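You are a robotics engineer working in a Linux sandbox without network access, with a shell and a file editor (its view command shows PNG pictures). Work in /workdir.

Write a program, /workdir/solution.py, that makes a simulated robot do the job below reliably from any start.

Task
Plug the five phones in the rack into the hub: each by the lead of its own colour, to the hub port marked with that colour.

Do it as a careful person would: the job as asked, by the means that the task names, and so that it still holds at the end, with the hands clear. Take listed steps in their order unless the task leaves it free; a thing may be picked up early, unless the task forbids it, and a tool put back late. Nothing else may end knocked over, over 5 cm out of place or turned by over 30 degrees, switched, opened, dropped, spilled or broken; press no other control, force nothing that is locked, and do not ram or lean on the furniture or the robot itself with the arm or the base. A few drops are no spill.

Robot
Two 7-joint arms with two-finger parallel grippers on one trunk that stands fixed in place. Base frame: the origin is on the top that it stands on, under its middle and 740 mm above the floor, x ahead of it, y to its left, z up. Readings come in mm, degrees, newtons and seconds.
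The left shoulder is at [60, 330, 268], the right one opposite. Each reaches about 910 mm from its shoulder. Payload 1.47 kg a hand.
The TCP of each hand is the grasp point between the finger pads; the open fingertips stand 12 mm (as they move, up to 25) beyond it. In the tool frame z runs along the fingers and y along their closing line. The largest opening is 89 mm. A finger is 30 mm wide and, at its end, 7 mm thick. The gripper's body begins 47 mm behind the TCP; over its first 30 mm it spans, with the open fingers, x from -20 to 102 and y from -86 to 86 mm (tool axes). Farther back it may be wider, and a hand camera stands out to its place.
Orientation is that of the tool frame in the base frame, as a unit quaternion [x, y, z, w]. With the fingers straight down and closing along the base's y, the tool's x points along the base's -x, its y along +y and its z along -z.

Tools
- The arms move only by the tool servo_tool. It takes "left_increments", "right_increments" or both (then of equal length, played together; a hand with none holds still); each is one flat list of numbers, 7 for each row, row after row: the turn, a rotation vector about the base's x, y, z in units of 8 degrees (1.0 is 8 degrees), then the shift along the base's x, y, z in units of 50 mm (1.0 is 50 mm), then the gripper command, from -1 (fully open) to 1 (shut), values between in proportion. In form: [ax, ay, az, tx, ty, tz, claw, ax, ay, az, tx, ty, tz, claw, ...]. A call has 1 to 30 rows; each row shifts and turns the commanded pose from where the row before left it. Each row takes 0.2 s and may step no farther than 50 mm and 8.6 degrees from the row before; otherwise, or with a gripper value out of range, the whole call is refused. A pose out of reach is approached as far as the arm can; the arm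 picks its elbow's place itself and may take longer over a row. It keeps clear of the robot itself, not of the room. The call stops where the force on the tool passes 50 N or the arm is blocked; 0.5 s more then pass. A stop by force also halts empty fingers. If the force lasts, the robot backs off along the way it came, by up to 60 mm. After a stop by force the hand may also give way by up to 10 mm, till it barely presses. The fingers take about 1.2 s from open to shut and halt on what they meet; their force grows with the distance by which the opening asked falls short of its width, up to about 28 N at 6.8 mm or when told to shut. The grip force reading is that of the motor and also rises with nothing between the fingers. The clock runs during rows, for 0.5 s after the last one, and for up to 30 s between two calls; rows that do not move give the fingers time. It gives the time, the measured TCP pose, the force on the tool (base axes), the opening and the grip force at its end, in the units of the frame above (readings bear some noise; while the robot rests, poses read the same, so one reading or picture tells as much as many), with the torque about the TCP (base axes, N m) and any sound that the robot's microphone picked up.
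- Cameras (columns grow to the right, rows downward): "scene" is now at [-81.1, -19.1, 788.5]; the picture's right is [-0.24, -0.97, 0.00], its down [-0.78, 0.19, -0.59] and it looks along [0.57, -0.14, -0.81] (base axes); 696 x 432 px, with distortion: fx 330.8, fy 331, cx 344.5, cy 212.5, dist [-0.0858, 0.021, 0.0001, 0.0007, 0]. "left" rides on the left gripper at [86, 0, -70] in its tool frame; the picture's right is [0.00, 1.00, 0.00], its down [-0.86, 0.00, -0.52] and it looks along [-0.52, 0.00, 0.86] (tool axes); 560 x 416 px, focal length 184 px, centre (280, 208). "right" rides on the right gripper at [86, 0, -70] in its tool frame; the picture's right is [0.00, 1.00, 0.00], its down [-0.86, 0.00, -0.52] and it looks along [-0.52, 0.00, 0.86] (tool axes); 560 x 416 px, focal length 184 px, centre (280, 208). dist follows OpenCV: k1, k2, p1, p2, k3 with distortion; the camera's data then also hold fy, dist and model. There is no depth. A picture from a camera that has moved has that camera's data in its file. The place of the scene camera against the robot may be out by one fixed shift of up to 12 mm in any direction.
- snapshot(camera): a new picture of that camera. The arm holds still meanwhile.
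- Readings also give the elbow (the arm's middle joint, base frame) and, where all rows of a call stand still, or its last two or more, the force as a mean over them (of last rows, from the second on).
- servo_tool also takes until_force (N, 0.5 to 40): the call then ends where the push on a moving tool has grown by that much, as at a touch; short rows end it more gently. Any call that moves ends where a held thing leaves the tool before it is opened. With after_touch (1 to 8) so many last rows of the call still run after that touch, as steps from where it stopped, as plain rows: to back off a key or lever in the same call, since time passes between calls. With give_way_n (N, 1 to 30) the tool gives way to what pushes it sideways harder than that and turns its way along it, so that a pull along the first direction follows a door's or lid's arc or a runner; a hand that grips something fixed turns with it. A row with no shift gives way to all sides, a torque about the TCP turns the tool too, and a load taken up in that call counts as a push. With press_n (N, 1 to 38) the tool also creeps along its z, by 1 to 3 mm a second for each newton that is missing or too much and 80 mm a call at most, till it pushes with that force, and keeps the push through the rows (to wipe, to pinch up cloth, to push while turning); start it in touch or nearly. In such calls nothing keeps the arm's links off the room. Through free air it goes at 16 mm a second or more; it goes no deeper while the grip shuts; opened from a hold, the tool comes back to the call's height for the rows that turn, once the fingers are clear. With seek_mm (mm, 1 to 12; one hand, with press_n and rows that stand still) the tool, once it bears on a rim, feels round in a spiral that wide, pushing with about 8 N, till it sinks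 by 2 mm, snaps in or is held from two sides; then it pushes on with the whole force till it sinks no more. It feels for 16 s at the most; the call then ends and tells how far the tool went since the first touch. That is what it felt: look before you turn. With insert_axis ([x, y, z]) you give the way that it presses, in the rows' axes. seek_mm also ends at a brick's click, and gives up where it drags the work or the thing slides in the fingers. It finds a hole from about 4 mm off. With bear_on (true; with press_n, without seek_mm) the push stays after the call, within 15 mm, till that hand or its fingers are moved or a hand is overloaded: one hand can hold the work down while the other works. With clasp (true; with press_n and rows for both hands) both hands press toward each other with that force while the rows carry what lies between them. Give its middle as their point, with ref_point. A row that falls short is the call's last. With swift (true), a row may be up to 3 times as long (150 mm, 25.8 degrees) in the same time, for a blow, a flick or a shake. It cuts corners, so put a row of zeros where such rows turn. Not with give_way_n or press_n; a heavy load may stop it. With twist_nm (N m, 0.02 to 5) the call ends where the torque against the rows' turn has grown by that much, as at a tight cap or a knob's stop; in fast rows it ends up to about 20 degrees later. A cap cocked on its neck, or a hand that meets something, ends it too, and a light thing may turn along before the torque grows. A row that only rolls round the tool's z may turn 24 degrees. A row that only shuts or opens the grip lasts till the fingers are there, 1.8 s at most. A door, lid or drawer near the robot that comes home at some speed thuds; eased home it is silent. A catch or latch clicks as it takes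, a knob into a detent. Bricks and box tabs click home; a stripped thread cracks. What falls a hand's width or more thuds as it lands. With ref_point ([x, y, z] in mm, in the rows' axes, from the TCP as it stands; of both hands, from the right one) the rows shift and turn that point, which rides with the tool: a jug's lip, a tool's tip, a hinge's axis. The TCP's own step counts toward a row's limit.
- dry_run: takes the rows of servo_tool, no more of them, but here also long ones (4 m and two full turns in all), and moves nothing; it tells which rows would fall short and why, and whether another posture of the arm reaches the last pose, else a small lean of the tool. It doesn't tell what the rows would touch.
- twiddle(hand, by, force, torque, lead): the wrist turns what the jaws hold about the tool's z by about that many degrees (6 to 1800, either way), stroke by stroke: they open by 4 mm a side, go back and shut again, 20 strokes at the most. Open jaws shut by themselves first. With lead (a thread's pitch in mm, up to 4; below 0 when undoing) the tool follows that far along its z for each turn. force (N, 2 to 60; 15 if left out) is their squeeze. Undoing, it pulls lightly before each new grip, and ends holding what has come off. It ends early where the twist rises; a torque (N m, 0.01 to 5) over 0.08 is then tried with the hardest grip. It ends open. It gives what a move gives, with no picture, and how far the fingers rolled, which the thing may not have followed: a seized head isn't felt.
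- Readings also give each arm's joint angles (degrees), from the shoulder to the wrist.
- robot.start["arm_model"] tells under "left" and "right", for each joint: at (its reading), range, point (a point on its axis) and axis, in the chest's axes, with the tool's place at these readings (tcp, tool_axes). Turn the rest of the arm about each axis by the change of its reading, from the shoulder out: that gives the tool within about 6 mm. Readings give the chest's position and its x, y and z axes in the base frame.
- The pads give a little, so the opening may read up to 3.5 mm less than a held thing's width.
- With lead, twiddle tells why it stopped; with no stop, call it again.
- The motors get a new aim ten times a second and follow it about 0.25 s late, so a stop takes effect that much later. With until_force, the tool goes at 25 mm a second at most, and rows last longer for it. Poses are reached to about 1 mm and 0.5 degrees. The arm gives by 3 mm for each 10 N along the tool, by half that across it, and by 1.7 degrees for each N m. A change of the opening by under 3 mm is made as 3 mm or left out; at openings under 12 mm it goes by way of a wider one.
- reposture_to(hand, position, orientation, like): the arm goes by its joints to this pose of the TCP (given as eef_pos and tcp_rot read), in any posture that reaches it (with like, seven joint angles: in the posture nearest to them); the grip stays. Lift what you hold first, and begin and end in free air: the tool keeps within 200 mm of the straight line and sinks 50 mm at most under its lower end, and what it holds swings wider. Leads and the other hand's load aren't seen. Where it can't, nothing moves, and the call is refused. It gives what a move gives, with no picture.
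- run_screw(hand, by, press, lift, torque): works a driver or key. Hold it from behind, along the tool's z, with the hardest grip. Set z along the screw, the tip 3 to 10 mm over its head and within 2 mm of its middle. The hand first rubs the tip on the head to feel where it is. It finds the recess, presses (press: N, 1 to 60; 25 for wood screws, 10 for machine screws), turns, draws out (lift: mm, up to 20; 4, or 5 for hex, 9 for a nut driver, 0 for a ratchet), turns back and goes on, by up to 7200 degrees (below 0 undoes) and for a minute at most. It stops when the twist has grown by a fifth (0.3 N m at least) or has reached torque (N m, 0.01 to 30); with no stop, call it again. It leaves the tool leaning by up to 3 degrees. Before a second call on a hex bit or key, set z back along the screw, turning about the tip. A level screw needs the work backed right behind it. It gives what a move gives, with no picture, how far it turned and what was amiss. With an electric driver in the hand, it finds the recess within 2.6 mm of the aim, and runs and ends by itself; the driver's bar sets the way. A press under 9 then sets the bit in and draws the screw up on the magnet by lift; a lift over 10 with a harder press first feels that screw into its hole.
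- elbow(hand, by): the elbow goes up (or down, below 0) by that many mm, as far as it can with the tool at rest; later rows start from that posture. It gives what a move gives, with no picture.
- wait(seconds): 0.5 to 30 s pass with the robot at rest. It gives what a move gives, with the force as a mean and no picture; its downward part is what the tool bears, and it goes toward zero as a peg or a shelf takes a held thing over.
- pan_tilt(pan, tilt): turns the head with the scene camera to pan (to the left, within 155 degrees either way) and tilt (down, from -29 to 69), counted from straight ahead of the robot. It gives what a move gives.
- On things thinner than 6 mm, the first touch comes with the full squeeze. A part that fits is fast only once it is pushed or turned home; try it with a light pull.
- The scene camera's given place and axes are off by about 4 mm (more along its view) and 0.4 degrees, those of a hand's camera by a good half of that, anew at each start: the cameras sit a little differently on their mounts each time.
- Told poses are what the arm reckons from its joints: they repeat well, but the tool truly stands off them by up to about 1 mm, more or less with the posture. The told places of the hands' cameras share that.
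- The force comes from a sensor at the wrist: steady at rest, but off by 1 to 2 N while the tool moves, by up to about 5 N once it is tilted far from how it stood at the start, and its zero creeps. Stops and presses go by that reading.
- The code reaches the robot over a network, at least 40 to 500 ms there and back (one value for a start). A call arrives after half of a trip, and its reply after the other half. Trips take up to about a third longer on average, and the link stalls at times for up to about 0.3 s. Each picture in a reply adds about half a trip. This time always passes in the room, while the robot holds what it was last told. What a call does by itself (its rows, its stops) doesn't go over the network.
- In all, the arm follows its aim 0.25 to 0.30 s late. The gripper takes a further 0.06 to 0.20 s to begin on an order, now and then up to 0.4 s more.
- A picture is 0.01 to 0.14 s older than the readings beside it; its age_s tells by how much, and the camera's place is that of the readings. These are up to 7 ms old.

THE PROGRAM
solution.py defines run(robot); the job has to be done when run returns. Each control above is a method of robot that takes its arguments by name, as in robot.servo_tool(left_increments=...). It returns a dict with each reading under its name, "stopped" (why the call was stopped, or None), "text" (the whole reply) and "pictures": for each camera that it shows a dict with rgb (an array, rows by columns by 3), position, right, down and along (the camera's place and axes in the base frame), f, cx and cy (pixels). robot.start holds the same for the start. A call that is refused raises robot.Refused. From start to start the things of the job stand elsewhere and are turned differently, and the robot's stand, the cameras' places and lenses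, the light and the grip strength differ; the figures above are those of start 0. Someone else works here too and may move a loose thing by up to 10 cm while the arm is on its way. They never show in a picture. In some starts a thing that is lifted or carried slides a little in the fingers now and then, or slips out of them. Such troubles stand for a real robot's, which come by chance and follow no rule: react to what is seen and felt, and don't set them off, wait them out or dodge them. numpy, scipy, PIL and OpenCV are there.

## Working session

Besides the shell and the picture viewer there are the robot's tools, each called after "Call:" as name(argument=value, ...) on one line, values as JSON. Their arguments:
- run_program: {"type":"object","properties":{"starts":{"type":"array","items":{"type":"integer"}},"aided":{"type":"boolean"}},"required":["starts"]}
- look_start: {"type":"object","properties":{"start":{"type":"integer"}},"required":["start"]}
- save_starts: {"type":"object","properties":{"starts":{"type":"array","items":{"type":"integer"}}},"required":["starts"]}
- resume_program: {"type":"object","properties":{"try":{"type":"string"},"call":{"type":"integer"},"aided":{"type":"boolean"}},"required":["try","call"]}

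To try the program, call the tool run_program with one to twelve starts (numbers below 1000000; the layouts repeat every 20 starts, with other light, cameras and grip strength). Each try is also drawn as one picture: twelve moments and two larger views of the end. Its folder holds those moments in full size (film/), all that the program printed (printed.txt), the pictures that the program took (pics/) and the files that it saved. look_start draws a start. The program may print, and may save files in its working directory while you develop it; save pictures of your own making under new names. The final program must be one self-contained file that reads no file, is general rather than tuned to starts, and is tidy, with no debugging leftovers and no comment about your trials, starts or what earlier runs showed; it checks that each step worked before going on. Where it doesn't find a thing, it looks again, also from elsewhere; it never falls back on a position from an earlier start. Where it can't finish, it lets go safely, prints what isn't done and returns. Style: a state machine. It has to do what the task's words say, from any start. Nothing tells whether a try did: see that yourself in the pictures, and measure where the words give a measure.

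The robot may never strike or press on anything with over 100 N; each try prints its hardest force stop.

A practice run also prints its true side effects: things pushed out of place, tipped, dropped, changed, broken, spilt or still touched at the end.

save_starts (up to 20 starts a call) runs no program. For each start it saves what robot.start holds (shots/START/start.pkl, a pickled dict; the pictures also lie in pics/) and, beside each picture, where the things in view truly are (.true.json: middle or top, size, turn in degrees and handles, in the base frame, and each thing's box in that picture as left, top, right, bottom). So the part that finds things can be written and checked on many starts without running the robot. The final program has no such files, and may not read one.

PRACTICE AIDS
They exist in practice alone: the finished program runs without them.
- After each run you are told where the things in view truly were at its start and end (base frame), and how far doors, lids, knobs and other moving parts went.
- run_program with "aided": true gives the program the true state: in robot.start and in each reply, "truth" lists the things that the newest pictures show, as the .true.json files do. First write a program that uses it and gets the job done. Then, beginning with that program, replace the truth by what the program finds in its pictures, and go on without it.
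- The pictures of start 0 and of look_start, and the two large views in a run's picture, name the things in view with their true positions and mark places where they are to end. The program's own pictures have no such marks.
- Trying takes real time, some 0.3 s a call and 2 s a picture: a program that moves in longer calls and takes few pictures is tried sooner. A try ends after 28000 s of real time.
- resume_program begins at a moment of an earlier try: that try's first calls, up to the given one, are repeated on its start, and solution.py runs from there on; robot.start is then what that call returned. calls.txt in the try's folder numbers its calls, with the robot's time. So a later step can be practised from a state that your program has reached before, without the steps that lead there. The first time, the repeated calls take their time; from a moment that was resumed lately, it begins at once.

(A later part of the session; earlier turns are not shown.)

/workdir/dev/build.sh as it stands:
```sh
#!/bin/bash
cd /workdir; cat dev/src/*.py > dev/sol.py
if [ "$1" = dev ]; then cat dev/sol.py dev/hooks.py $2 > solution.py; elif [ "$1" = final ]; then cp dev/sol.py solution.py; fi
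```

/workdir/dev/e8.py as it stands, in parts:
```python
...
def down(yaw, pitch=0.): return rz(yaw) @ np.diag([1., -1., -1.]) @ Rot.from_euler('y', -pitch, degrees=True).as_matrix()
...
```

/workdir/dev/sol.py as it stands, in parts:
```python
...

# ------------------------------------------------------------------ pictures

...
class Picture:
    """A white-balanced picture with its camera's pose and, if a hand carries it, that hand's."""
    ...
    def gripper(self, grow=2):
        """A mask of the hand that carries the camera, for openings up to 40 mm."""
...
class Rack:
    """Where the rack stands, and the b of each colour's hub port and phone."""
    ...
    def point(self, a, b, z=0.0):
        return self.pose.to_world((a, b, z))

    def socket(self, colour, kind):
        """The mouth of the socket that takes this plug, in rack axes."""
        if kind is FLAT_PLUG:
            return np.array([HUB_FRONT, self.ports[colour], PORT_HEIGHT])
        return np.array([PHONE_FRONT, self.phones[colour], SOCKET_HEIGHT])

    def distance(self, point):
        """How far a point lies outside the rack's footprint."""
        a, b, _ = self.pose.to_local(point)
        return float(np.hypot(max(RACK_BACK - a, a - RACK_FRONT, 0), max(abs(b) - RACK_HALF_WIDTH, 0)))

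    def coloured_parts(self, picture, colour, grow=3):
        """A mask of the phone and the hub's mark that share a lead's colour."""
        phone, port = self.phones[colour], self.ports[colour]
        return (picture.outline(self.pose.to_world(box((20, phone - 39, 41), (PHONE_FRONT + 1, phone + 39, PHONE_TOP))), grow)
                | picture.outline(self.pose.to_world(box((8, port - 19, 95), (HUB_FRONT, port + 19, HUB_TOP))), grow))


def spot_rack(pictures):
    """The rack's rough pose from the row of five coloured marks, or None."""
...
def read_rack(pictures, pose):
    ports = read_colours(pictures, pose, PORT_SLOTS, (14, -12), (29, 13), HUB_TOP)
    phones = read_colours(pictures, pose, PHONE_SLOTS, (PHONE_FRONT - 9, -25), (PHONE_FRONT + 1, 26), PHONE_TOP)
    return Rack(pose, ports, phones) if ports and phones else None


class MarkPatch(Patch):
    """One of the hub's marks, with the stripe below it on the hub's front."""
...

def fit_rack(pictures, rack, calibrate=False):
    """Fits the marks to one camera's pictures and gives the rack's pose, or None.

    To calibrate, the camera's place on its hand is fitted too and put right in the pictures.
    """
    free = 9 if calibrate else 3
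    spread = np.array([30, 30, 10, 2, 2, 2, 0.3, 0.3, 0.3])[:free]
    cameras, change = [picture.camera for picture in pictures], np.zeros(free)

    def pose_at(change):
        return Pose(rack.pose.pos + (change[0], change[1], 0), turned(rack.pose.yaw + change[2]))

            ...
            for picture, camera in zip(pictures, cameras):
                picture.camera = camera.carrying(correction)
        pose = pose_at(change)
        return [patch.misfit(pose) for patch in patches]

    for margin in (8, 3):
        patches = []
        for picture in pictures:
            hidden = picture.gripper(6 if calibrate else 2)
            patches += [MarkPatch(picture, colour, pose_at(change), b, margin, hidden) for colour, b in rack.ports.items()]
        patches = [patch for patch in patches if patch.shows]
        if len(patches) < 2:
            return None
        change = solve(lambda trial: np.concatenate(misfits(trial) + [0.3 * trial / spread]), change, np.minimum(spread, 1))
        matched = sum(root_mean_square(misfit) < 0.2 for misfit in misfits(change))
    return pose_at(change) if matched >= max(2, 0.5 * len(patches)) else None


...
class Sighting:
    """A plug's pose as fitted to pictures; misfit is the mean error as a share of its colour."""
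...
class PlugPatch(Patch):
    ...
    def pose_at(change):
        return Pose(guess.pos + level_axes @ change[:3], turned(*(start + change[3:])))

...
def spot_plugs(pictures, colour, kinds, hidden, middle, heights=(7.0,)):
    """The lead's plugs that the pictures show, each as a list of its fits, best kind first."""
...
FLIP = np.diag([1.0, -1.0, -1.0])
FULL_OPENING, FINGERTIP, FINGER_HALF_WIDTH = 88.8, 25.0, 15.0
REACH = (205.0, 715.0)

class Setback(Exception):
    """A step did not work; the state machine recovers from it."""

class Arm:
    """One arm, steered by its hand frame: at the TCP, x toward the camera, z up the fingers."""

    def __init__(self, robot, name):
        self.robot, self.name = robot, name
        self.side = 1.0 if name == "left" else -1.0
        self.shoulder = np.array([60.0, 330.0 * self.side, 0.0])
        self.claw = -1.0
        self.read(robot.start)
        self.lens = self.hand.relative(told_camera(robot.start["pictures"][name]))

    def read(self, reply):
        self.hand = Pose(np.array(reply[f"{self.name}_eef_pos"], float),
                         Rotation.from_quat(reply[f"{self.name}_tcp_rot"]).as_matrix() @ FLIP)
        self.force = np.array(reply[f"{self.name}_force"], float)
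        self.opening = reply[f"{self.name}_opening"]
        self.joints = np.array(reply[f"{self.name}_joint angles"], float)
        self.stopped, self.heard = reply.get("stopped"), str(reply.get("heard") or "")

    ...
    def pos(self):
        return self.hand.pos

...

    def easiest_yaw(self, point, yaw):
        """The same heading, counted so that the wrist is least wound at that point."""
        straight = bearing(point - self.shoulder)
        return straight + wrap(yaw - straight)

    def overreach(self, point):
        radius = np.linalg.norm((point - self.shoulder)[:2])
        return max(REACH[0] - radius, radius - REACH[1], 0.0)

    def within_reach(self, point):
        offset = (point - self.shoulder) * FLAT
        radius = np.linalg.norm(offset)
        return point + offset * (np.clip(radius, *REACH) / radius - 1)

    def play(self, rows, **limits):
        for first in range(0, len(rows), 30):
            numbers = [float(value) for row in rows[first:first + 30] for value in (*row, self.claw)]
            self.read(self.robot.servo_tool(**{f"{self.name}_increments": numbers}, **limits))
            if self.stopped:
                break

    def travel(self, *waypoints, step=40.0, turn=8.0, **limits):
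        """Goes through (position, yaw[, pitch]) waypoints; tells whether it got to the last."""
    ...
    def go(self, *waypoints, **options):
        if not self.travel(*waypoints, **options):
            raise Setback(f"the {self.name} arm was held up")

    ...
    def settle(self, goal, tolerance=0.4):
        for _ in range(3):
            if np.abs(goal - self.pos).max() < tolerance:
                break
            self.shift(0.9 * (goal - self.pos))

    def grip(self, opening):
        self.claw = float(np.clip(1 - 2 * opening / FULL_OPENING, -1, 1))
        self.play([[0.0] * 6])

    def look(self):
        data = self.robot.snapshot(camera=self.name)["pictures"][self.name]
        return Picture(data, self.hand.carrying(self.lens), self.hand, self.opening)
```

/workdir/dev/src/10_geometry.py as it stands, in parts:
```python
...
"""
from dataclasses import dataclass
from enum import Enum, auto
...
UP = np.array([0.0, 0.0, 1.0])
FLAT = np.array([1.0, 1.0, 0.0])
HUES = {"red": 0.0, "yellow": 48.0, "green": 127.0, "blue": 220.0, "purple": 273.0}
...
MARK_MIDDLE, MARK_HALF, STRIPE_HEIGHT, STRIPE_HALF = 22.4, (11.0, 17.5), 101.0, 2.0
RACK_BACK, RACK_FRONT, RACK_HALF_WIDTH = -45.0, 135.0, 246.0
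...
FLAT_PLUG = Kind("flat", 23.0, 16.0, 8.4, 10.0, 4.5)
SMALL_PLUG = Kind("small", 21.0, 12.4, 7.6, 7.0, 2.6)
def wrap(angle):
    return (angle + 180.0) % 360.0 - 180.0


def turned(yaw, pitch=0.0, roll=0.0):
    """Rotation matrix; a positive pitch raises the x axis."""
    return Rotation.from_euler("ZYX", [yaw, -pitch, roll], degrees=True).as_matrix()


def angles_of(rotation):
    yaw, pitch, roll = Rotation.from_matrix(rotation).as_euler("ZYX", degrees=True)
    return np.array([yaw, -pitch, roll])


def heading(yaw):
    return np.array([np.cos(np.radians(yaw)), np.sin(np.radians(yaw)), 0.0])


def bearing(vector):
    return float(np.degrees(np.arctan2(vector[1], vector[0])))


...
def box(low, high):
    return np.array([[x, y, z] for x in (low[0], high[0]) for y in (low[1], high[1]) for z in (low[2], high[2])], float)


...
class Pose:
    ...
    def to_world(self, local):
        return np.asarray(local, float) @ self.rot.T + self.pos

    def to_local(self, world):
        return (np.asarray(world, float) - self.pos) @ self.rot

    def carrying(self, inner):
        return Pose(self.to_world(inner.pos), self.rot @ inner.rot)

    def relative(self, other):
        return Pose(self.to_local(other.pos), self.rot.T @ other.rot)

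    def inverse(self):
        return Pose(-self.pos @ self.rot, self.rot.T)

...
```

```bash
cd /workdir; python3 - <<'E'
p='dev/src/50_arm.py'; s=open(p).read()
a=s.index('    def easiest_yaw'); b=s.index('    def play')
s=s[:a]+'''    def easiest_yaw(self, point, yaw):
        """The same heading, counted so that the wrist is least wound at that point."""
        straight = bearing(point - self.shoulder)
        return straight + wrap(yaw - straight)

    def within_reach(self, point):
        """The nearest place at the same height that the hand gets to with its fingers down."""
        offset = (point - self.shoulder) * FLAT
        radius = np.linalg.norm(offset)
        farthest = np.sqrt(ARM_LENGTH ** 2 - (point[2] - LEVEL_HEIGHT) ** 2) + WRIST_OFFSET
        return point + offset * (np.clip(radius, 240.0 if point[2] > 60 else 218.0, farthest) / radius - 1)

    def reaches(self, point):
        return np.linalg.norm(self.within_reach(point) - point) < 1.0

'''+s[b:]
s=s.replace("REACH = (205.0, 715.0)","ARM_LENGTH, WRIST_OFFSET, LEVEL_HEIGHT = 640.0, 76.0, 21.0\nPICK_OPENING = 28.0")
s=s.replace("self.claw = -1.0\n","self.claw = claw_for(PICK_OPENING)\n").replace("self.claw = float(np.clip(1 - 2 * opening / FULL_OPENING, -1, 1))","self.claw = claw_for(opening)")
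s=s.replace('''class Arm:''','''def claw_for(opening):
    return 1 - 2 * opening / FULL_OPENING


class Arm:''')
s=s.replace('''    def grip(self''','''    def rise(self, height):
        if self.pos[2] < height - 2:
            self.travel((self.within_reach(self.pos * FLAT + height * UP), self.yaw), step=25)

    def fly(self, goal, yaw):
        """Takes the empty hand to a pose, passing over everything on the table."""
        goal = self.within_reach(goal)
        if np.linalg.norm((goal - self.pos)[:2]) > 20 or abs(yaw - self.yaw) > 10:
            self.rise(CLEAR_HEIGHT)
            self.go((self.within_reach(goal * FLAT + max(goal[2], CLEAR_HEIGHT) * UP), yaw), step=45)
        if np.linalg.norm(goal - self.pos) > 3:
            self.go((goal, yaw), step=25)

    def unwind(self):
        """Brings an elbow that has swung aside back up over the hand."""
        if abs(self.joints[2]) > 55 and self.pos[2] > 200:
            facing = bearing(self.pos - self.shoulder)
            like = [facing, 0.0, 0.0, 110.0, 0.0, 70.0, float(np.clip(self.side * (self.yaw - facing), -170, 170))]
            orientation = Rotation.from_matrix(self.hand.rot @ FLIP).as_quat().tolist()
            with suppress(self.robot.Refused):
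                self.read(self.robot.reposture_to(hand=self.name, position=self.pos.tolist(),
                                                  orientation=orientation, like=like))

    def park(self):
        home = np.array([290.0, 450.0 * self.side, 300.0])
        if np.linalg.norm(self.pos - home) > 10:
            self.fly(home, 0.0)
            self.unwind()

    def grip(self''')
s=s.replace("PICK_OPENING = 28.0","PICK_OPENING, CLEAR_HEIGHT = 28.0, 170.0")
open(p,'w').write(s)
p='dev/src/10_geometry.py'; s=open(p).read()
s=s.replace("from dataclasses import","from contextlib import suppress\nfrom dataclasses import")
open(p,'w').write(s)
E
cat > dev/src/60_insert.py <<'E'
# ----------------------------------------------------------------- inserting

TOUCH_FORCE, PROBE_FORCE, HARDEST_PUSH, ARM_STIFFNESS = 2.5, 10.0, 30.0, 1.8


class Insertion:
    """Feels for a socket with the held plug, likeliest spot first, and pushes the plug home."""

    def __init__(self, arm, kind, axes, target, attitude, doubt):
        """target: the TCP with the plug's tip at the mouth; doubt: how unsure its height is."""
        self.arm, self.kind, self.axes, self.target, self.attitude = arm, kind, axes, target, attitude
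        self.z, self.b = np.mgrid[-7:7.1:0.25, -4:4.1:0.25]
        self.belief = (1 + ((self.b / 0.7) ** 2 + (self.z / doubt) ** 2) / 4) ** -3.0
        self.face = None

    def place(self):
        return (self.arm.pos - self.target) @ self.axes

    def likeliest(self):
        gain = cv2.GaussianBlur(cv2.blur(self.belief, (7, 7)), (0, 0), 1.5)
        spot = np.unravel_index(gain.argmax(), gain.shape)
        return np.array([0.0, self.b[spot], self.z[spot]])

    def probe(self, spot, force_limit):
        """Pushes at one spot, giving way sideways, and harder the deeper the tip sinks."""
        arm = self.arm
        standoff = 4.0 if self.face is None else self.face + 3.0
        start = self.target + self.axes @ (spot + (standoff, 0.0, -0.4))
        arm.go((start, *self.attitude), step=5)
        arm.settle(start)
        rest, step, touch = arm.force, np.array([-4.0, 0.0, 0.0]), None
        for _ in range(26):
            arm.shift(self.axes @ step, step=2.1)
            force, place = (arm.force - rest) @ self.axes, self.place()
            if "snap" in arm.heard:
                arm.shift(self.axes[:, 0] * max(force[0] - 1.0, 0.0) / ARM_STIFFNESS)
                return True
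            if touch is None and force[0] > TOUCH_FORCE:
                touch = place
                self.face = place[0] if self.face is None else max(self.face, place[0])
            sunk = 0.0 if touch is None else self.face - place[0]
            if force[0] > min(force_limit + 5.0 * sunk, HARDEST_PUSH) or place[0] < -self.kind.tip - 6:
                break
            step = np.array([-1.8, 0.3 * force[1], 0.3 * force[2]])
        arm.shift(self.axes[:, 0] * (max(force[0], 0.0) / ARM_STIFFNESS + standoff - place[0] - 1.0), step=4)
        if touch is None or sunk > self.kind.tip - 3:
            raise Setback("the plug went in without clicking home")
        self.belief[(np.abs(self.b - touch[1]) < 0.9) & (np.abs(self.z - touch[2]) < 0.9)] *= 0.12
        return False

    def run(self):
        return any(self.probe(self.likeliest(), PROBE_FORCE + 0.4 * count) for count in range(14))


E
cat > dev/src/70_task.py <<'E'
# ------------------------------------------------------------- state machine

LOOP_ROOM, TAUT_LENGTH, GRIP_MARGIN = 195.0, 225.0, 4.0
MOST_SETBACKS = 6


class State(Enum):
    SURVEY = auto()
    CHOOSE = auto()
    FIND = auto()
    INSPECT = auto()
    GRIP = auto()
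    CARRY = auto()
    AIM = auto()
    PUSH = auto()
    RELEASE = auto()
    PUT_DOWN = auto()
    RECOVER = auto()
    REVIEW = auto()
    DONE = auto()


@dataclass(eq=False)
class Job:
    """One plug to be seated. side: 1 if its lead loops out to the left, -1 to the right."""
    colour: str
    kind: Kind
    side: float
    near: np.ndarray
    partner: "Job" = None
    seated: bool = False
    setbacks: int = 0

    def __str__(self):
        return f"the {self.colour} lead to {'the hub' if self.kind is FLAT_PLUG else 'its phone'}"


class Task:
    def __init__(self, robot):
        self.robot = robot
        self.left, self.right = Arm(robot, "left"), Arm(robot, "right")
        self.arm = self.left
        self.rack = self.job = None
        self.jobs, self.lead_places = [], []
        self.plug = self.other_end = self.held = self.first_look = self.insertion = None
        self.good_grip = False
        self.surveys = self.reviews = 0

    def run(self):
        state = State.SURVEY
        while state is not State.DONE:
            try:
                state = getattr(self, state.name.lower())()
            except (Setback, self.robot.Refused) as trouble:
                print(f"Setback in {state.name}: {trouble}")
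                state = State.CHOOSE if state is State.RECOVER else State.RECOVER
        self.finish()

    # helpers

    def use(self, arm):
        if arm is not self.arm:
            self.arm.park()
            self.arm = arm
        return arm

    def overlook(self, spot, height=260.0):
        """A picture of the table around a spot, by the nearer hand."""
        arm = self.use(self.left if spot[1] > 120 else self.right)
        arm.fly(spot * FLAT + (-20.0, 0.0, height), 0.0)
        arm.unwind()
        return arm.look()

    def sweep(self, near):
        """Spots that cover the table, beginning with the given one."""
        spots = [np.array([x, y, 0.0]) for x in (380.0, 580.0) for y in (-420.0, -140.0, 140.0, 420.0)]
        return [near] + sorted(spots, key=lambda spot: np.linalg.norm(spot - near))

    def update_rack(self, picture, hidden=None):
        """Fits the rack anew to a picture, wherever it has got to; tells whether that worked."""
        pose = fit_rack([picture], self.rack, hidden=hidden)
        if pose is None and (rough := spot_rack([picture])) is not None:
            pose = fit_rack([picture], Rack(rough, self.rack.ports, self.rack.phones), hidden=hidden)
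        if pose is not None:
            self.rack.pose = pose
        return pose is not None

    def home_of(self, job):
        """The pose of the job's plug when it is seated."""
        middle = self.rack.socket(job.colour, job.kind) + (job.kind.length / 2, 0, 0)
        return self.rack.pose.carrying(Pose(middle, np.eye(3)))

    def landing(self, job):
        """Where, and along which heading, the job's plug lies best while the lead's other plug is seated."""
        root = self.home_of(job.partner).to_world((job.partner.kind.length / 2, 0, 0)) * FLAT
        places = np.array(self.lead_places or [root + (1000, 1000, 0)])
        outline = cv2.convexHull(places[:, :2].astype(np.float32))

        def cost(yaw):
            spot = root + TAUT_LENGTH * heading(yaw)
            on_mat = cv2.pointPolygonTest(outline, (float(spot[0]), float(spot[1])), True) + 75
            past_edge = spot[0] - places[:, 0].max() - 40
            room = self.rack.pose.to_local(spot)[0] - LOOP_ROOM - 10 * (job.setbacks % 3)
            return abs(room) + 3 * max(on_mat, 0) + 2 * max(past_edge, 0) + 2 * max(-room - 15, 0)

        yaw = min(self.rack.pose.yaw + job.side * np.arange(26, 80, 2), key=cost)
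        return root + TAUT_LENGTH * heading(yaw), yaw

    def check_hold(self):
        if self.arm.opening < self.held.kind.width - 2.5:
            self.job.near = self.arm.pos * FLAT
            raise Setback("the plug slipped out of the fingers")

    def look_at_hold(self):
        """The held plug as it shows between the fingers, in hand axes."""
        picture = self.arm.look()
        guess = self.arm.hand.carrying(self.held.pose)
        seen = fit_plug([picture], self.job.colour, self.held.kind, guess, (3, 1, 3, 0.5, 8, 0.5),
                        [np.zeros(picture.shape, bool)])
        return picture, Sighting(seen.kind, self.arm.hand.relative(seen.pose), seen.misfit)

    def is_seated(self, job, pictures):
        home = self.home_of(job)
        hidden = [picture.gripper() | self.rack.coloured_parts(picture, job.colour, 0) for picture in pictures]
        seen = fit_plug(pictures, job.colour, job.kind, home, (5, 2, 0.5, 3, 3, 2), hidden)
        offset = home.to_local(seen.pose.pos)
        return seen.misfit < 0.3 and np.abs(offset).max() < 3.5

    # states

    def survey(self):
        """Finds the rack, calibrates both hand cameras on its marks and lists the jobs."""
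        self.surveys += 1
        first = [Picture(data) for data in self.robot.start["pictures"].values()]
        rough = spot_rack(first) if self.surveys == 1 else None
        spots = iter(self.sweep(np.array([380.0, 0.0, 0.0])))
        while rough is None:
            if (spot := next(spots, None)) is None:
                raise Setback("the rack is not in sight")
            rough = spot_rack([self.overlook(spot, 320.0)])
        for arm in (self.left, self.right):
            self.rack = self.calibrate(self.use(arm), rough)
            rough = self.rack.pose
        self.map_leads(first)
        return State.CHOOSE

    def calibrate(self, arm, rough):
        pictures = []
        for turn, height, back in ((0, 260, 20), (-100, 190, 20), (0, 160, -60), (75, 170, 20)):
            yaw = rough.yaw + turn * arm.side
            arm.fly(rough.to_world((MARK_MIDDLE, 0, height)) - back * heading(yaw), yaw)
            pictures.append(arm.look())
            if len(pictures) == 1 and (rough := spot_rack(pictures)) is None:
                raise Setback("the rack is not where it was seen")
        rack = read_rack(pictures, rough)
        pose = rack and fit_rack(pictures, rack, calibrate=True)
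        if pose is None:
            raise Setback("the hub's marks were not made out")
        arm.lens = pictures[0].hand.relative(pictures[0].camera)
        return Rack(pose, rack.ports, rack.phones)

    def map_leads(self, first):
        def plugs_in(picture, colour, middle):
            hidden = [picture.gripper() | self.rack.coloured_parts(picture, colour)]
            places = [fits[0].pose.pos for fits in spot_plugs([picture], colour, [SMALL_PLUG], hidden, middle)]
            return [place for place in places if self.rack.distance(place) > 20][:2]

        beside = self.rack.point(80, -RACK_HALF_WIDTH - 130)
        glimpsed = [place for colour in HUES for place in plugs_in(first[1], colour, beside)]
        middle = (np.min(glimpsed, axis=0) + np.max(glimpsed, axis=0)) / 2 if len(glimpsed) > 6 else beside
        picture = self.overlook(middle, 340.0)
        for colour, b in sorted(self.rack.phones.items(), key=lambda item: (item[1] <= 0, abs(item[1]))):
            places = plugs_in(picture, colour, middle)
            self.lead_places += places
            near, side = np.mean(places, axis=0) if len(places) == 2 else middle, 1.0 if b > 0 else -1.0
            flat = Job(colour, FLAT_PLUG, side, near)
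            flat.partner = Job(colour, SMALL_PLUG, side, near, flat)
            self.jobs += [flat, flat.partner]

    def choose(self):
        if not self.jobs:
            return State.SURVEY if self.surveys < 4 else State.DONE
        waiting = [job for job in self.jobs if not job.seated and job.setbacks < MOST_SETBACKS
                   and (job.kind is FLAT_PLUG or job.partner.seated)]
        self.job = waiting[0] if waiting else None
        return State.FIND if waiting else State.REVIEW

    def find(self):
        """Looks over the table for the job's plug, or else for its lead's other end."""
        job = self.job
        kinds = [job.kind] if job.partner.seated else [FLAT_PLUG, SMALL_PLUG]
        for spot in self.sweep(job.near):
            height = 230.0 if job.partner.seated else 330.0
            pictures = [self.overlook(spot, height)]
            self.arm.fly(self.arm.pos + (0.0, -70.0 * self.arm.side, -20.0), 0.0)
            pictures.append(self.arm.look())
            if job.partner.seated:
                self.update_rack(pictures[1])
            hidden = [picture.gripper() | self.rack.coloured_parts(picture, job.colour) for picture in pictures]
            plugs = spot_plugs(pictures, job.colour, kinds, hidden, spot, np.arange(5.0, 70.0, 8.0))
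            plugs = [fits for fits in plugs
                     if not job.partner.seated or np.linalg.norm(fits[0].pose.pos - self.home_of(job.partner).pos) > 50]
            plugs = sorted(plugs, key=lambda fits: fits[0].misfit + 0.1 * (self.rack.distance(fits[0].pose.pos) == 0))[:len(kinds)]
            if plugs:
                plugs.sort(key=lambda fits: sum(fit.misfit * (1 if fit.kind is job.kind else -1) for fit in fits))
                self.plug = plugs[0][0]
                self.other_end = plugs[1][0].pose.pos if len(plugs) > 1 else None
                return State.INSPECT
        raise Setback(f"the {job.colour} lead is not in sight")

    def grip_yaw(self, arm, pose):
        """The plug's heading, counted the way its cable has turned or the wrist likes best."""
        if self.job.partner.seated:
            middle = self.rack.pose.yaw - 100 * self.job.side
            return middle + wrap(pose.yaw - middle)
        return arm.easiest_yaw(pose.pos, pose.yaw)

    def inspect(self):
        """Measures the plug from three close views; the last is from just above the grip."""
        job, plug = self.job, self.plug
        arms = [self.left, self.right] if job.partner.seated and job.side > 0 else [self.right, self.left]
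        arm = self.use(min(arms, key=lambda arm: not arm.reaches(plug.pose.to_world((8, 0, 20)))))
        kinds = [job.kind] if job.partner.seated else [FLAT_PLUG, SMALL_PLUG]
        pictures, hidden = [], []
        for x, y, z in ((-45, 50, 85), (-45, -50, 85), (6, 0, 45)):
            yaw = self.grip_yaw(arm, plug.pose) if len(pictures) != 1 else yaw
            goal = arm.within_reach(plug.pose.pos + turned(yaw) @ (x, y, z))
            if self.rack.distance(goal) < 25:
                goal[2] = max(goal[2], CLEAR_HEIGHT if self.rack.pose.to_local(goal)[0] < 100 else 115.0)
            if pictures:
                arm.go((goal * FLAT + max(goal[2], arm.pos[2]) * UP, yaw), (goal, yaw), step=25)
            else:
                arm.fly(goal, yaw)
            pictures.append(arm.look())
            hidden.append(pictures[-1].gripper() | self.rack.coloured_parts(pictures[-1], job.colour))
            spread = (10, 10, 3, 30, 10, 10) if len(pictures) == 1 else (10, 10, 10, 30, 30, 30)
            plug = min((fit_plug(pictures, job.colour, kind, plug.pose, spread, hidden) for kind in kinds),
                       key=lambda fit: fit.misfit)
            if plug.misfit > 0.25:
                raise Setback(f"the {job.colour} plug is not where it was seen")
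        if plug.kind is not job.kind and self.other_end is not None and self.plug.kind is job.kind:
            self.plug = Sighting(plug.kind, Pose(self.other_end, turned(plug.pose.yaw + 180)), 0.0)
            self.other_end = plug.pose.pos
            return State.INSPECT
        self.plug = plug
        return State.GRIP

    def grip(self):
        """Feels down to what the plug lies on and shuts the fingers on its body."""
        arm, plug, kind = self.arm, self.plug.pose, self.plug.kind
        yaw, slope = self.grip_yaw(arm, plug), np.radians(plug.pitch)
        forward = FINGER_HALF_WIDTH + GRIP_MARGIN - kind.length / 2
        above = plug.pos + forward * heading(yaw) + (FINGERTIP + 10) * UP
        arm.go((above * FLAT + arm.pos[2] * UP, yaw), (above, yaw), step=10)
        arm.settle(above, 0.7)
        arm.shift(-22 * UP, step=2.5, until_force=3)
        floor = arm.pos[2] - FINGERTIP if arm.stopped else None
        arm.shift(0.5 * UP)
        arm.grip(0)
        tip_height = max(kind.height / 2 - kind.tip * abs(np.sin(slope)), kind.tip_height / 2)
        held = Pose(arm.hand.to_local(plug.pos) * (1, 0, 1), turned(0, plug.pitch - arm.hand.pitch))
        if floor is not None and abs(plug.to_world(kind.nose)[2] - floor - tip_height) < 2.5:
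            held.pos[2] += floor + tip_height - plug.to_world(kind.nose)[2]
        self.held = Sighting(kind, held, 0.0)
        if arm.opening < 4.5:
            raise Setback("the fingers missed the plug")
        self.good_grip = (kind is self.job.kind and abs(arm.opening - kind.width) < 1.6
                          and abs(plug.pitch) < 25 and held.pos[2] > 2 - FINGERTIP)
        if not self.good_grip:
            self.job.setbacks += 1
            return State.PUT_DOWN
        arm.go((arm.pos + 20 * UP, yaw), step=10)
        self.check_hold()
        self.first_look = self.look_at_hold()[1]
        return State.CARRY

    def hand_target(self):
        """The TCP, yaw and pitch with which the held plug's tip is level at its socket's mouth."""
        mouth = self.rack.pose.carrying(Pose(self.rack.socket(self.job.colour, self.job.kind), np.eye(3)))
        hand = mouth.carrying(Pose(self.held.pose.to_world(self.job.kind.nose), self.held.pose.rot).inverse())
        return hand.pos, hand.yaw, hand.pitch

    def lift_lead(self):
        """Peels the whole lead off the table until it hangs from the hand."""
        arm, yaw, start = self.arm, self.arm.yaw, self.arm.pos * FLAT
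        run = (self.other_end * FLAT - start) if self.other_end is not None else 150 * heading(yaw)
        easier = yaw - np.sign(yaw) * max(abs(yaw) - 140, 0)
        arm.go((start + 0.1 * run + 110 * UP, easier), (start + 0.4 * run + 220 * UP, easier),
               (arm.within_reach(start + 0.6 * run + 370 * UP), easier, 15), step=25)

    def lay_lead(self, end, yaw, last):
        """Sets the hanging plug down far out along a heading, then draws the lead back to lie behind the hand."""
        out = heading(yaw)
        self.arm.go((end + 110 * out + 370 * UP, yaw, 30), step=30)
        self.check_hold()
        self.arm.go((end + 165 * out + 320 * UP, yaw, 30), (end + 165 * out + 262 * UP, yaw, 30), step=15)
        self.arm.go((end + 115 * out + 235 * UP, yaw, 20), (end + 55 * out + 195 * UP, (2 * yaw + last[1]) / 3, 8),
                    last, step=15, turn=5)

    def carry(self):
        job, arm, rack = self.job, self.arm, self.rack
        target, yaw, _ = self.hand_target()
        out, across = rack.pose.rot[:, 0], rack.pose.rot[:, 1]
        if job.partner.seated:
            arm.go((arm.pos * FLAT + max(target[2], arm.pos[2]) * UP, arm.yaw),
                   (target + 62 * out + 35 * job.side * across + 3 * UP, yaw), step=12, turn=6)
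        else:
            job.partner.near, direction = self.landing(job.partner)
            self.lift_lead()
            self.check_hold()
            self.lay_lead(target * FLAT + 12 * out, direction, (target + 25 * out + 55 * UP, yaw))
        self.check_hold()
        return State.AIM

    def aim(self):
        """Measures the socket and the held plug once more, right in front of the socket."""
        job, arm, rack = self.job, self.arm, self.rack
        out = rack.pose.rot[:, 0]
        if job.kind is FLAT_PLUG:
            picture = arm.look()
            plug = picture.outline(arm.hand.carrying(self.held.pose).to_world(box((-25, -9, -6), (40, 9, 6))), 2)
            if not self.update_rack(picture, plug):
                raise Setback("the hub is not in sight")
        target, yaw, pitch = self.hand_target()
        arm.go((target + 20 * out, yaw, pitch), step=10, turn=5)
        self.check_hold()
        picture, seen = self.look_at_hold()
        shift = np.zeros(3)
        if job.kind is SMALL_PLUG and (socket := measure_socket(picture, rack, job.colour)) is not None:
            shift = socket[0] * rack.pose.rot[:, 1]
        self.insertion = Insertion(arm, job.kind, rack.pose.rot, target + shift, (yaw, pitch), 0.9)
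        return State.PUSH

    def push(self):
        if not self.insertion.run():
            raise Setback("the socket was not found by touch")
        return State.RELEASE

    def release(self):
        """Lets go, lifts the hand clear and looks whether the plug stayed in."""
        job, arm = self.job, self.arm
        arm.grip(job.kind.width + 12)
        self.held, yaw = None, arm.yaw
        above = arm.pos * FLAT + CLEAR_HEIGHT * UP
        arm.go((arm.pos + 40 * UP, yaw, arm.hand.pitch), (arm.within_reach(above), yaw), step=20)
        arm.claw = claw_for(PICK_OPENING)
        arm.go((arm.within_reach(above - 70 * self.rack.pose.rot[:, 0]), yaw))
        job.seated = self.is_seated(job, [arm.look()])
        if not job.seated:
            job.near = self.home_of(job).to_world((60, 0, 0))
            raise Setback("the plug did not stay in")
        return State.CHOOSE

    def put_down(self):
        """Lays the held plug flat on the table with its cable drawn straight, to be gripped afresh."""
        job, arm = self.job, self.arm
        if job.partner.seated:
            spot, direction = self.landing(job)
            yaw = direction - 180 * job.side
            arm.go((arm.pos * FLAT + max(arm.pos[2] + 20, 95) * UP, arm.yaw), step=12)
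            arm.go((arm.within_reach(spot + 95 * UP), yaw), step=12, turn=6)
        else:
            spot = np.mean(self.lead_places, axis=0) * FLAT + (-140.0, 0.0, 0.0)
            self.lift_lead()
            self.lay_lead(spot + (30, 0, 0), 0.0, (arm.within_reach(spot + 90 * UP), 0.0))
        arm.shift((FINGERTIP - 3 - arm.pos[2]) * UP, step=4, until_force=4)
        job.near = arm.pos * FLAT + (0 if job.partner.seated else 140 * heading(arm.yaw))
        self.let_go()
        return State.CHOOSE

    def let_go(self):
        self.held = None
        self.arm.grip(PICK_OPENING)
        self.arm.rise(CLEAR_HEIGHT)

    def recover(self):
        if self.job:
            self.job.setbacks += 1
        if self.held and self.good_grip and self.arm.opening > 4.5:
            self.good_grip = False
            self.arm.shift(12 * self.arm.hand.rot[:, 0], step=6)
            return State.PUT_DOWN
        self.let_go()
        return State.CHOOSE

    def review(self):
        """Looks at every plug once more; any that is not seated is done again."""
        self.reviews += 1
        for b in (-130.0, 0.0, 130.0):
            arm = self.use(self.left if b > 0 else self.right)
            arm.fly(self.rack.point(40, b, 190), self.rack.pose.yaw)
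            picture = arm.look()
            self.update_rack(picture)
            for job in self.jobs:
                if job.seated and abs(self.rack.socket(job.colour, job.kind)[1] - b) < 65:
                    job.seated = self.is_seated(job, [picture])
                    job.near = self.home_of(job).to_world((60, 0, 0))
        again = any(not job.seated and job.setbacks < MOST_SETBACKS for job in self.jobs)
        return State.CHOOSE if again and self.reviews < 3 else State.DONE

    def finish(self):
        with suppress(Setback, self.robot.Refused):
            self.arm.park()
        undone = [str(job) for job in self.jobs if not job.seated] if self.jobs else ["any lead, as the rack was not found"]
        print("Not plugged in: " + "; ".join(undone) if undone else "All five phones are plugged into the hub.")


def run(robot):
    Task(robot).run()
E
python3 - <<'E'
p='/workdir/dev/src/30_rack.py'; s=open(p).read()
s=s.replace("def fit_rack(pictures, rack, calibrate=False):","def fit_rack(pictures, rack, calibrate=False, hidden=None):")
s=s.replace('''            hidden = picture.gripper(6 if calibrate else 2)
            patches += [MarkPatch(picture, colour, pose_at(change), b, margin, hidden) for colour, b in rack.ports.items()]''','''            mask = picture.gripper(6 if calibrate else 2) | (False if hidden is None else hidden)
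            patches += [MarkPatch(picture, colour, pose_at(change), b, margin, mask) for colour, b in rack.ports.items()]''')
open(p,'w').write(s)
E
cat > dev/hooks.py <<'E'


# ======================= dev hooks =======================
import time as _time, traceback as _tb, pickle as _pk
np.set_printoptions(precision=1, suppress=True, linewidth=250)
class _Spy:
    def __init__(s, robot):
        s.r = robot; s.start = robot.start; s.Refused = robot.Refused; s.T = {t['name']: t for t in robot.start.get('truth', [])}; s.t = 0; s.n = 0; s.fresh = {}
    def __getattr__(s, k):
        f = getattr(s.r, k)
        def g(**kw):
            r = f(**kw); s.n += 1; s.t = r.get('t', s.t)
            if r.get('truth') and k == 'snapshot':
                s.fresh = {t['name']: t for t in r['truth']}; s.T.update(s.fresh)
            if r.get('stopped') and 'as was asked' not in r['stopped']: LOG('  STOP', r['stopped'][:200])
            if r.get('heard') and r['heard'] != 'snap': LOG('  HEARD', r['heard'])
            return r
        return g
_LOG = []; _S = None; _REC = []
def LOG(*a):
    _LOG.append(f'[{_S.n} {_S.t:.0f}s] ' + ' '.join(str(x) for x in a)); open('log.txt', 'a').write(_LOG[-1] + '\n')
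def _true(colour, kind):
    t = _S.fresh.get(f'{colour} {kind.name} plug')
    if not t: return None
    R = turned(t['yaw'] - 90, 90 - t['tilt']); return Pose(np.array(t['centre']) + R[:, 0] * kind.tip / 2, R)
def _ps(p): return 'None' if p is None else f'{p.pos} {angles_of(p.rot).round().astype(int)}'
def _wrap(cls, name, after=None, before=None):
    f = getattr(cls, name)
    def g(self, *a, **k):
        if before: before(self, *a)
        r = f(self, *a, **k)
        if after: after(self, r, *a)
        return r
    setattr(cls, name, g)
for _st in State:
    if _st is not State.DONE and _st is not State.CHOOSE:
        _wrap(Task, _st.name.lower(), before=lambda s, _st=_st: LOG(_st.name, s.job.colour + ' ' + s.job.kind.name if s.job else '', s.arm.name[0], s.arm.pos, s.arm.joints.round().astype(int)))
def _seen(s, r):
    t = _true(s.job.colour, s.plug.kind); LOG('   plug', s.plug.kind.name, _ps(s.plug.pose), f'{s.plug.misfit:.2f}', 'true', _ps(t), 'other', s.other_end)
_wrap(Task, 'find', _seen); _wrap(Task, 'inspect', _seen)
_wrap(Task, 'calibrate', lambda s, r, arm, rough: LOG('   rack', _ps(r.pose), f'{r.pose.yaw:.2f}', arm.lens.pos, _S.T.get('flashing hub', {}).get('centre')))
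_wrap(Task, 'map_leads', lambda s, r, f: LOG('   leads', len(s.lead_places), [j.colour for j in s.jobs[::2]]))
_wrap(Task, 'update_rack', lambda s, r, *a: LOG('   rack', r, s.rack.pose.pos[:2], f'{s.rack.pose.yaw:.2f}'))
_wrap(Task, 'grip', lambda s, r: LOG('   held', _ps(s.held.pose), s.arm.opening, s.good_grip, 'z', s.arm.pos[2]))
def _hold(s, r):
    t = _true(s.job.colour, s.held.kind); LOG('   inhand', _ps(r[1].pose), f'{r[1].misfit:.2f}', 'true', _ps(t and s.arm.hand.relative(t)), s.arm.opening)
_wrap(Task, 'look_at_hold', _hold)
_wrap(Task, 'landing', lambda s, r, j: LOG('   landing', s.rack.pose.to_local(r[0]), r[1]))
_fp = fit_plug
def fit_plug(*a, **k):
    global _LAST
    _LAST = _fp(*a, **k); return _LAST
_wrap(Task, 'is_seated', lambda s, r, j, p: LOG('   seated?', j.colour, j.kind.name, r, s.home_of(j).to_local(_LAST.pose.pos), f'{_LAST.misfit:.2f}', 'true', (t := _true(j.colour, j.kind)) and s.home_of(j).to_local(t.pos)))
_ms = measure_socket
def measure_socket(p, rack, c):
    r = _ms(p, rack, c); LOG('   socket', r, [_ms(p, rack, k) for k in rack.phones if k != c]); return r
_pr = Insertion.probe
def _probe(s, spot, lim):
    tr = []; sh = s.arm.shift
    def shift(*a, **k):
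        f0 = s.arm.force; sh(*a, **k)
        if k.get('step') == 2.1:
            if not tr: tr.append(f0)
            tr.append(np.r_[s.place(), (s.arm.force - tr[0]) @ s.axes])
    s.arm.shift = shift
    try: r = None; r = _pr(s, spot, lim); return r
    finally:
        del s.arm.shift; tr = tr[1:]; c = [x for x in tr if x[3] > 2.5] or tr
        if c: LOG('   probe', spot[1:], r, 'touch', c[0][:3], 'end', c[-1][:3], 'F', ' '.join(f'{x[0]:.1f}:{x[3]:.0f}' for x in tr))
        s.arm.probes = getattr(s.arm, 'probes', 0) + 1
Insertion.probe = _probe
def run(robot):
    global _S
    _S = _Spy(robot); task = Task(_S)
    try: task.run()
    except Exception: print(_tb.format_exc())
    print('calls', _S.n, 'probes', getattr(task.left, 'probes', 0) + getattr(task.right, 'probes', 0))
E
bash dev/build.sh dev; python3 -c "import solution"; python3 -m pyflakes dev/sol.py 2>&1 | head
```

```text
python3.13: No module named pyflakes
```

Call:
run_program(starts=[3], aided=true)

```text
start 3: the program ran to its end; ended at 1632 s after 1071 calls; force stops 2, the hardest at 50 N; side effects: none; picture: runs/012_start3/film.png
truly, at the start (base frame, mm): green lead middle [502.0, -433.0, 7.0]; green flat plug middle [359.0, -434.0, 9.0], turned 90.0 degrees; green small plug middle [643.0, -432.0, 9.0], turned -90.0 degrees; red lead middle [490.0, -395.0, 7.0]; red flat plug middle [633.0, -394.0, 9.0], turned -90.0 degrees; red small plug middle [349.0, -396.0, 9.0], turned 90.0 degrees; purple lead middle [501.0, -357.0, 7.0]; purple flat plug middle [357.0, -358.0, 9.0], turned 90.0 degrees; purple small plug middle [642.0, -356.0, 9.0], turned -90.0 degrees; blue lead middle [488.0, -319.0, 7.0]; blue flat plug middle [631.0, -318.0, 9.0],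 turned -90.0 degrees; blue small plug middle [346.0, -320.0, 9.0], turned 90.0 degrees; yellow lead middle [498.0, -281.0, 7.0]; yellow flat plug middle [354.0, -282.0, 9.0], turned 90.0 degrees; yellow small plug middle [639.0, -280.0, 9.0], turned -90.0 degrees; flashing hub middle [386.0, 57.0, 86.0], turned 88.0 degrees
truly, at the end (base frame, mm): green lead middle [425.0, -378.0, 17.0]; green flat plug middle [554.0, -353.0, 15.0], turned -75.0 degrees; green small plug middle [290.0, -382.0, 7.0], turned 82.0 degrees; red lead middle [504.0, -58.0, 34.0]; red flat plug middle [406.0, 1.0, 87.0], turned 85.0 degrees; red small plug middle [555.0, -178.0, 4.0], turned -165.0 degrees; purple lead middle [477.0, -357.0, 11.0]; purple flat plug middle [335.0, -346.0, 11.0], turned 89.0 degrees; blue lead middle [484.0, -374.0, 16.0]; blue flat plug middle [359.0, -358.0, 15.0], turned -2.0 degrees; blue small plug middle [600.0, -348.0, 14.0], turned -9.0 degrees; yellow lead middle [443.0, -339.0, 12.0]; yellow flat plug middle [312.0, -372.0, 10.0], turned 108.0 degrees; yellow small plug middle [582.0, -333.0, 9.0], turned -96.0 degrees; blue staff t-shirt middle [127.0, 552.0, 44.0], its own corners (two of the hem, then the upper outer ends) [[135.0, 458.0, 3.0], [108.0, 562.0, 2.0], [256.0, 471.0, 12.0], [68.0, 483.0, 1.0]], the middle of its top edge [159.0, 662.0, 4.0], 12% lying open; cased phone middle [425.0, 228.0, 49.0], turned 85.0 degrees
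Setback in RELEASE: the plug did not stay in
Setback in GRIP: the right arm was held up
Setback in PUT_DOWN: the right arm was held up
Setback in PUT_DOWN: the plug slipped out of the fingers
Setback in PUT_DOWN: the plug slipped out of the fingers
Setback in GRIP: the fingers missed the plug
Setback in GRIP: the fingers missed the plug
Setback in AIM: the hub is not in sight
Setback in AIM: the hub is not in sight
Setback in GRIP: the fingers missed the plug
Setback in PUSH: the plug went in without clicking home
Setback in PUSH: the plug went in without clicking home
Setback in GRIP: the fingers missed the plug
Setback in PUSH: the socket was not found by touch
Setback in RELEASE: the plug did not stay in
Setback in INSPECT: the red plug is not where it was seen
Setback in INSPECT: the red plug is not where it was seen
Setback in INSPECT: the red plug is not where it was seen
Not plugged in: the blue lead to the hub; the blue lead to its phone; the purple lead to the hub; the purple lead to its phone; the green lead to the hub; the green lead to its phone; the yellow lead to the hub; the yellow lead to its phone; the red lead to the hub; the red lead to its phone
calls 1071 probes 29
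```

```bash
cd /workdir; head -90 runs/012_start3/log.txt | cut -c1-230
```

```text
[0 0s] SURVEY  l [461.7 -22.4 334.6] [  33   12    9   86   -2   83 -138]
[10 20s]    rack [386.1  57.    0. ] [-2  0  0] -1.94 [88.8  1.1 70.4] [386.0, 57.0, 86.0]
[21 42s]    rack [386.   57.8   0. ] [-2  0  0] -2.09 [84.7  2.6 74.2] [386.0, 57.0, 86.0]
[23 47s]    leads 10 ['blue', 'purple', 'green', 'yellow', 'red']
[23 47s] FIND blue flat r [ 475.6 -356.5  341.1] [ -6 -12   2 111   0  81  -4]
[27 52s]    plug flat [ 627.8 -319.5    6.7] [-180    0    5] 0.06 true [ 626. -318.    9.] [-180    0    0] other [ 348.5 -321.3    6.2]
[27 52s] INSPECT blue flat r [ 467.9 -248.6  309.2] [ -1 -12  11 116   2  76   9]
[34 67s]    plug flat [ 627.2 -318.2    8.9] [-179    2   -1] 0.06 true [ 626. -318.    9.] [-180    0    0] other [ 348.5 -321.3    6.2]
[34 67s] GRIP blue flat r [ 620.8 -318.5   53.8] [ -22   33   26  105  -19   46 -167]
[41 76s]    inhand [-10.1  -0.4 -23.1] [1 0 0] 0.17 true [ -6.9   0.7 -20.6] [0 0 0] 16.0
[41 76s]    held [ -7.9   0.  -20.7] [0 2 0] 16.0 True z 50.6
[41 76s] CARRY blue flat r [ 619.  -318.4   50.6] [ -22   33   26  106  -20   45 -167]
[41 76s]    landing [196.5 177.3   0. ] 49.907552431761324
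[45 93s] AIM blue flat r [476.2  54.8 164.3] [ 22  24  24  99 -10  60  52]
[46 93s]    rack True [386.   57.9] -2.26
[48 96s]    inhand [ -6.3   0.2 -18.8] [ 0  3 -1] 0.11 true [ -6.3   0.2 -20.8] [0 0 0] 16.0
[48 96s] PUSH blue flat r [469.7  54.2 107.6] [ 23  27  23 103 -12  53  53]
[63 112s]    probe [0. 0.] True touch [-2.4  0.2 -0.3] end [-9.8 -0.1  0.3] F 0.1:-0 -1.5:2 -2.4:4 -3.7:6 -4.0:8 -4.6:10 -5.1:11 -5.3:13 -6.9:13 -9.8:11
[63 112s] RELEASE blue flat r [440.8  55.8 108.4] [ 24  24  24 107 -11  52  54]
[67 118s]    seated? blue flat False [ 1.3 -0.   6.2] 0.05 true [ 0.5 -0.2 -0.2]
[67 118s] RECOVER blue flat r [371.   59.1 170.1] [ 25  10  27 116  -6  55  58]
[68 119s] FIND blue flat r [371.1  59.  169.9] [ 25  10  27 116  -6  55  58]
[72 124s]    plug flat [434.   55.2  89.5] [-4 -6 12] 0.07 true [433.   55.8  87.8] [-2 -2  0] other [610.2 213.    4. ]
[72 124s] INSPECT blue flat r [472.8 122.4 310.4] [ 32  31  24  63 -12  88  54]
[78 132s]    plug flat [433.1  55.6  89.5] [-2 -1 -3] 0.07 true [433.   55.8  87.8] [-2 -2  0] other [610.2 213.    4. ]
[78 132s] GRIP blue flat r [438.7  56.4 169.8] [ 25  18  23 106  -8  58  54]
[83 141s] RECOVER blue flat r [438.   55.3 114.4] [ 26  22  22 110 -11  50  55]
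[84 142s] PUT_DOWN blue flat r [441.9  54.9 113.7] [ 26  23  22 108 -10  52  54]
[85 146s]   HEARD pop
[85 146s] RECOVER blue flat r [505.  100.1 379. ] [ 34  23  20  67 -20  82  55]
[86 148s]   HEARD thud, thud
[86 148s] FIND blue flat r [505.  100.1 379.4] [ 34  23  20  67 -20  82  55]
[90 150s]    plug flat [656.5  25.5   0.2] [124 -11  80] 0.10 true [466.5 135.3  64.8] [60 -2  0] other None
[90 150s] INSPECT blue flat r [472.4 123.8 310.9] [ 34  32  22  62 -11  89  53]
[97 162s]    plug small [653.4  26.8   8.4] [124   2  87] 0.11 true [652.2  20.8   6.1] [-142    1    0] other None
[97 162s] GRIP blue flat r [649.6  30.8  53.2] [ 15  61  32  59 -30  67 -80]
[101 169s]    held [ -9.1   0.  -16.9] [0 2 0] 7.6 False z 25.3
[101 169s] PUT_DOWN blue flat r [648.6  34.5  25.3] [ 16  64  31  59 -30  65 -80]
[103 177s] RECOVER blue flat r [ 495.5 -357.3  370.3] [-26 -32  17 133  18  49 -17]
[104 178s]   HEARD thud, thud
[104 178s] FIND blue flat r [ 495.4 -357.5  370.1] [-26 -32  17 133  18  49 -17]
[108 182s]    plug small [ 406.7 -348.7   11.5] [-100   -2    0] 0.09 true [ 407.2 -340.6   12.8] [86 14  0] other [ 571.5 -340.1   17. ]
[108 182s] INSPECT blue flat r [ 475.2 -287.3  309.8] [-25 -14  27 116   6  76   0]
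[115 193s]    plug small [ 406.5 -346.8   12.4] [-91  15 -10] 0.06 true [ 407.2 -340.6   12.8] [86 14  0] other [ 571.5 -340.1   17. ]
[115 193s] GRIP blue flat r [ 406.4 -352.    57.4] [-40  -4  37 154   6  30  83]
[119 200s]    held [ -9.2  -0.  -21.5] [ 0 15  0] 12.8 False z 33.9
[119 200s] PUT_DOWN blue flat r [ 406.5 -356.    33.9] [-41   2  36 154  -2  25  88]
[126 221s] FIND purple flat r [ 355.8 -357.2  170.2] [-12 -31   7 155   4  56  -8]
[130 225s]    plug small [ 638.8 -357.    10.2] [-178    2    3] 0.06 true [ 638.5 -357.1    9. ] [-179    0    0] other None
[130 225s] INSPECT purple flat r [ 481.7 -286.5  310. ] [ -9 -11  13 115   3  76   4]
[137 238s]    plug small [ 639.5 -356.6    7.9] [-178    0   -4] 0.06 true [ 638.5 -357.1    9. ] [-179    0    0] other None
[137 238s] GRIP purple flat r [ 633.8 -357.6   52.5] [  9  33 -13 102  10  46 170]
[141 244s]    held [ -9.   0. -22.] [0 0 0] 12.8 False z 31.0
[141 244s] PUT_DOWN purple flat r [ 630.5 -356.5   31. ] [  8  35 -12 104  11  43 168]
[148 268s] FIND purple flat r [ 355.3 -356.7  170.2] [ 20 -34 -24 155 -16  57   8]
[152 271s]    plug flat [ 613.8 -352.8   20.2] [-173   15  -20] 0.11 true [ 615.  -353.3    9. ] [-177    0    0] other [ 346.2 -348.3   20.5]
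[152 271s] INSPECT purple flat r [ 477.2 -285.8  309.8] [ 29 -12 -21 115  -5  76  10]
[159 284s]    plug flat [ 614.5 -353.3   12.2] [-174   -9  -42] 0.15 true [ 615.  -353.3    9. ] [-177    0    0] other [ 346.2 -348.3   20.5]
[159 284s] GRIP purple flat r [ 608.6 -354.5   58.5] [ 28  32 -33 108  24  46 155]
[163 295s]    held [ -7.2   0.  -25.8] [ 0 -9  0] 24.8 False z 35.7
[163 295s] PUT_DOWN purple flat r [ 607.3 -353.6   35.7] [ 27  35 -32 109  26  43 154]
[170 319s] FIND purple flat r [ 355.6 -356.5  170.8] [ 49 -48 -50 153 -37  68  26]
[175 325s]    plug flat [ 355.9 -353.7   21.3] [ 1 17 -2] 0.10 true [ 347.8 -352.9   13.5] [ 1 18  0] other [ 595.9 -360.7   26.9]
[175 325s] INSPECT purple flat r [ 476.  -286.5  309.5] [  0 -12   6 116   1  76   5]
[182 334s]    plug flat [ 347.5 -352.9   13.7] [ 1 20 -3] 0.08 true [ 347.8 -352.9   13.5] [ 1 18  0] other [ 595.9 -360.7   26.9]
[182 334s] GRIP purple flat r [ 353.3 -352.9   58.5] [ -4 -14  -1 164  -1  30  -4]
[186 339s]   STOP stopped in row 1 (right hand): the force on the tool passed its limit at 50 N (the readings are from after the stop); the commanded pose is now the measured one
[186 339s]    held [ -7.1   0.  -33.9] [ 0 20  0] 8.8 False z 47.6
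[186 339s] PUT_DOWN purple flat r [ 354.6 -353.    47.6] [ -3 -11  -1 164   0  27  -5]
[188 345s] RECOVER purple flat r [ 495.1 -356.9  369.5] [ -3 -31  -1 134   2  46  -5]
[189 346s] FIND purple flat r [ 495.2 -356.8  370. ] [ -3 -31  -1 134   2  47  -5]
[193 350s]    plug flat [ 348.9 -350.3   13.5] [ 1 17  0] 0.08 true [ 346.8 -348.9   13.5] [ 1 18  0] other [ 598.4 -361.5   16.2]
[193 350s] INSPECT purple flat r [ 475.7 -286.   309.3] [  1 -12   5 116   1  76   5]
[200 358s]    plug flat [ 345.6 -349.1   12.8] [ 1 19 -1] 0.06 true [ 346.8 -348.9   13.5] [ 1 18  0] other [ 598.4 -361.5   16.2]
[200 358s] GRIP purple flat r [ 351.4 -348.    58.2] [ -3 -14  -1 164   0  30  -4]
[202 362s]   STOP stopped in row 3 (right hand): the force on the tool passed its limit at 50 N (the readings are from after the stop); the commanded pose is now the measured one
[204 364s] RECOVER purple flat r [ 353.3 -349.8   46.2] [ -3 -11  -1 165  -1  26  -4]
[206 368s] FIND purple flat r [ 352.8 -350.   170.2] [ -3 -32  -1 156  -1  56  -4]
[210 371s]    plug flat [ 349.4 -348.9   14. ] [ 2 16  1] 0.09 true [ 345.8 -347.8   12.4] [ 2 16  0] other [ 596.1 -361.3   23.9]
[210 371s] INSPECT purple flat r [ 475.3 -286.1  310.1] [  1 -12   5 116   1  76   6]
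[217 380s]    plug flat [ 345.4 -347.9   12.4] [ 2 18 -1] 0.07 true [ 345.8 -347.8   12.4] [ 2 16  0] other [ 596.1 -361.3   23.9]
[217 380s] GRIP purple flat r [ 351.1 -347.6   57.3] [ -2 -14  -1 164  -1  30  -4]
[221 386s] RECOVER purple flat r [ 353.1 -348.    46.3] [ -2 -11  -1 165  -1  26  -4]
[223 389s] FIND green flat r [ 352.4 -347.7  169.8] [ -2 -32  -1 156  -1  56  -5]
[227 393s]    plug flat [ 360.9 -435.4    7. ] [ 2 21 -5] 0.07 true [ 364. -434.    9.] [0 0 0] other [ 640.8 -432.8    9.4]
[227 393s] INSPECT green flat r [ 483.  -362.9  310. ] [ -2 -11  -2 115   0  76  -4]
[234 402s]    plug flat [ 363.1 -433.9    9.9] [ 1  3 -3] 0.06 true [ 364. -434.    9.] [0 0 0] other [ 640.8 -432.8    9.4]
[234 402s] GRIP green flat r [ 369.7 -434.2   54.6] [ -6  -7 -13 158  -3  29 -17]
[240 410s]    inhand [ -9.3   0.4 -22.5] [-1  1  0] 0.12 true [ -6.7  -0.1 -22. ] [0 0 0] 16.0
[240 410s]    held [ -7.5   0.  -20.9] [0 3 0] 16.0 True z 51.0
```

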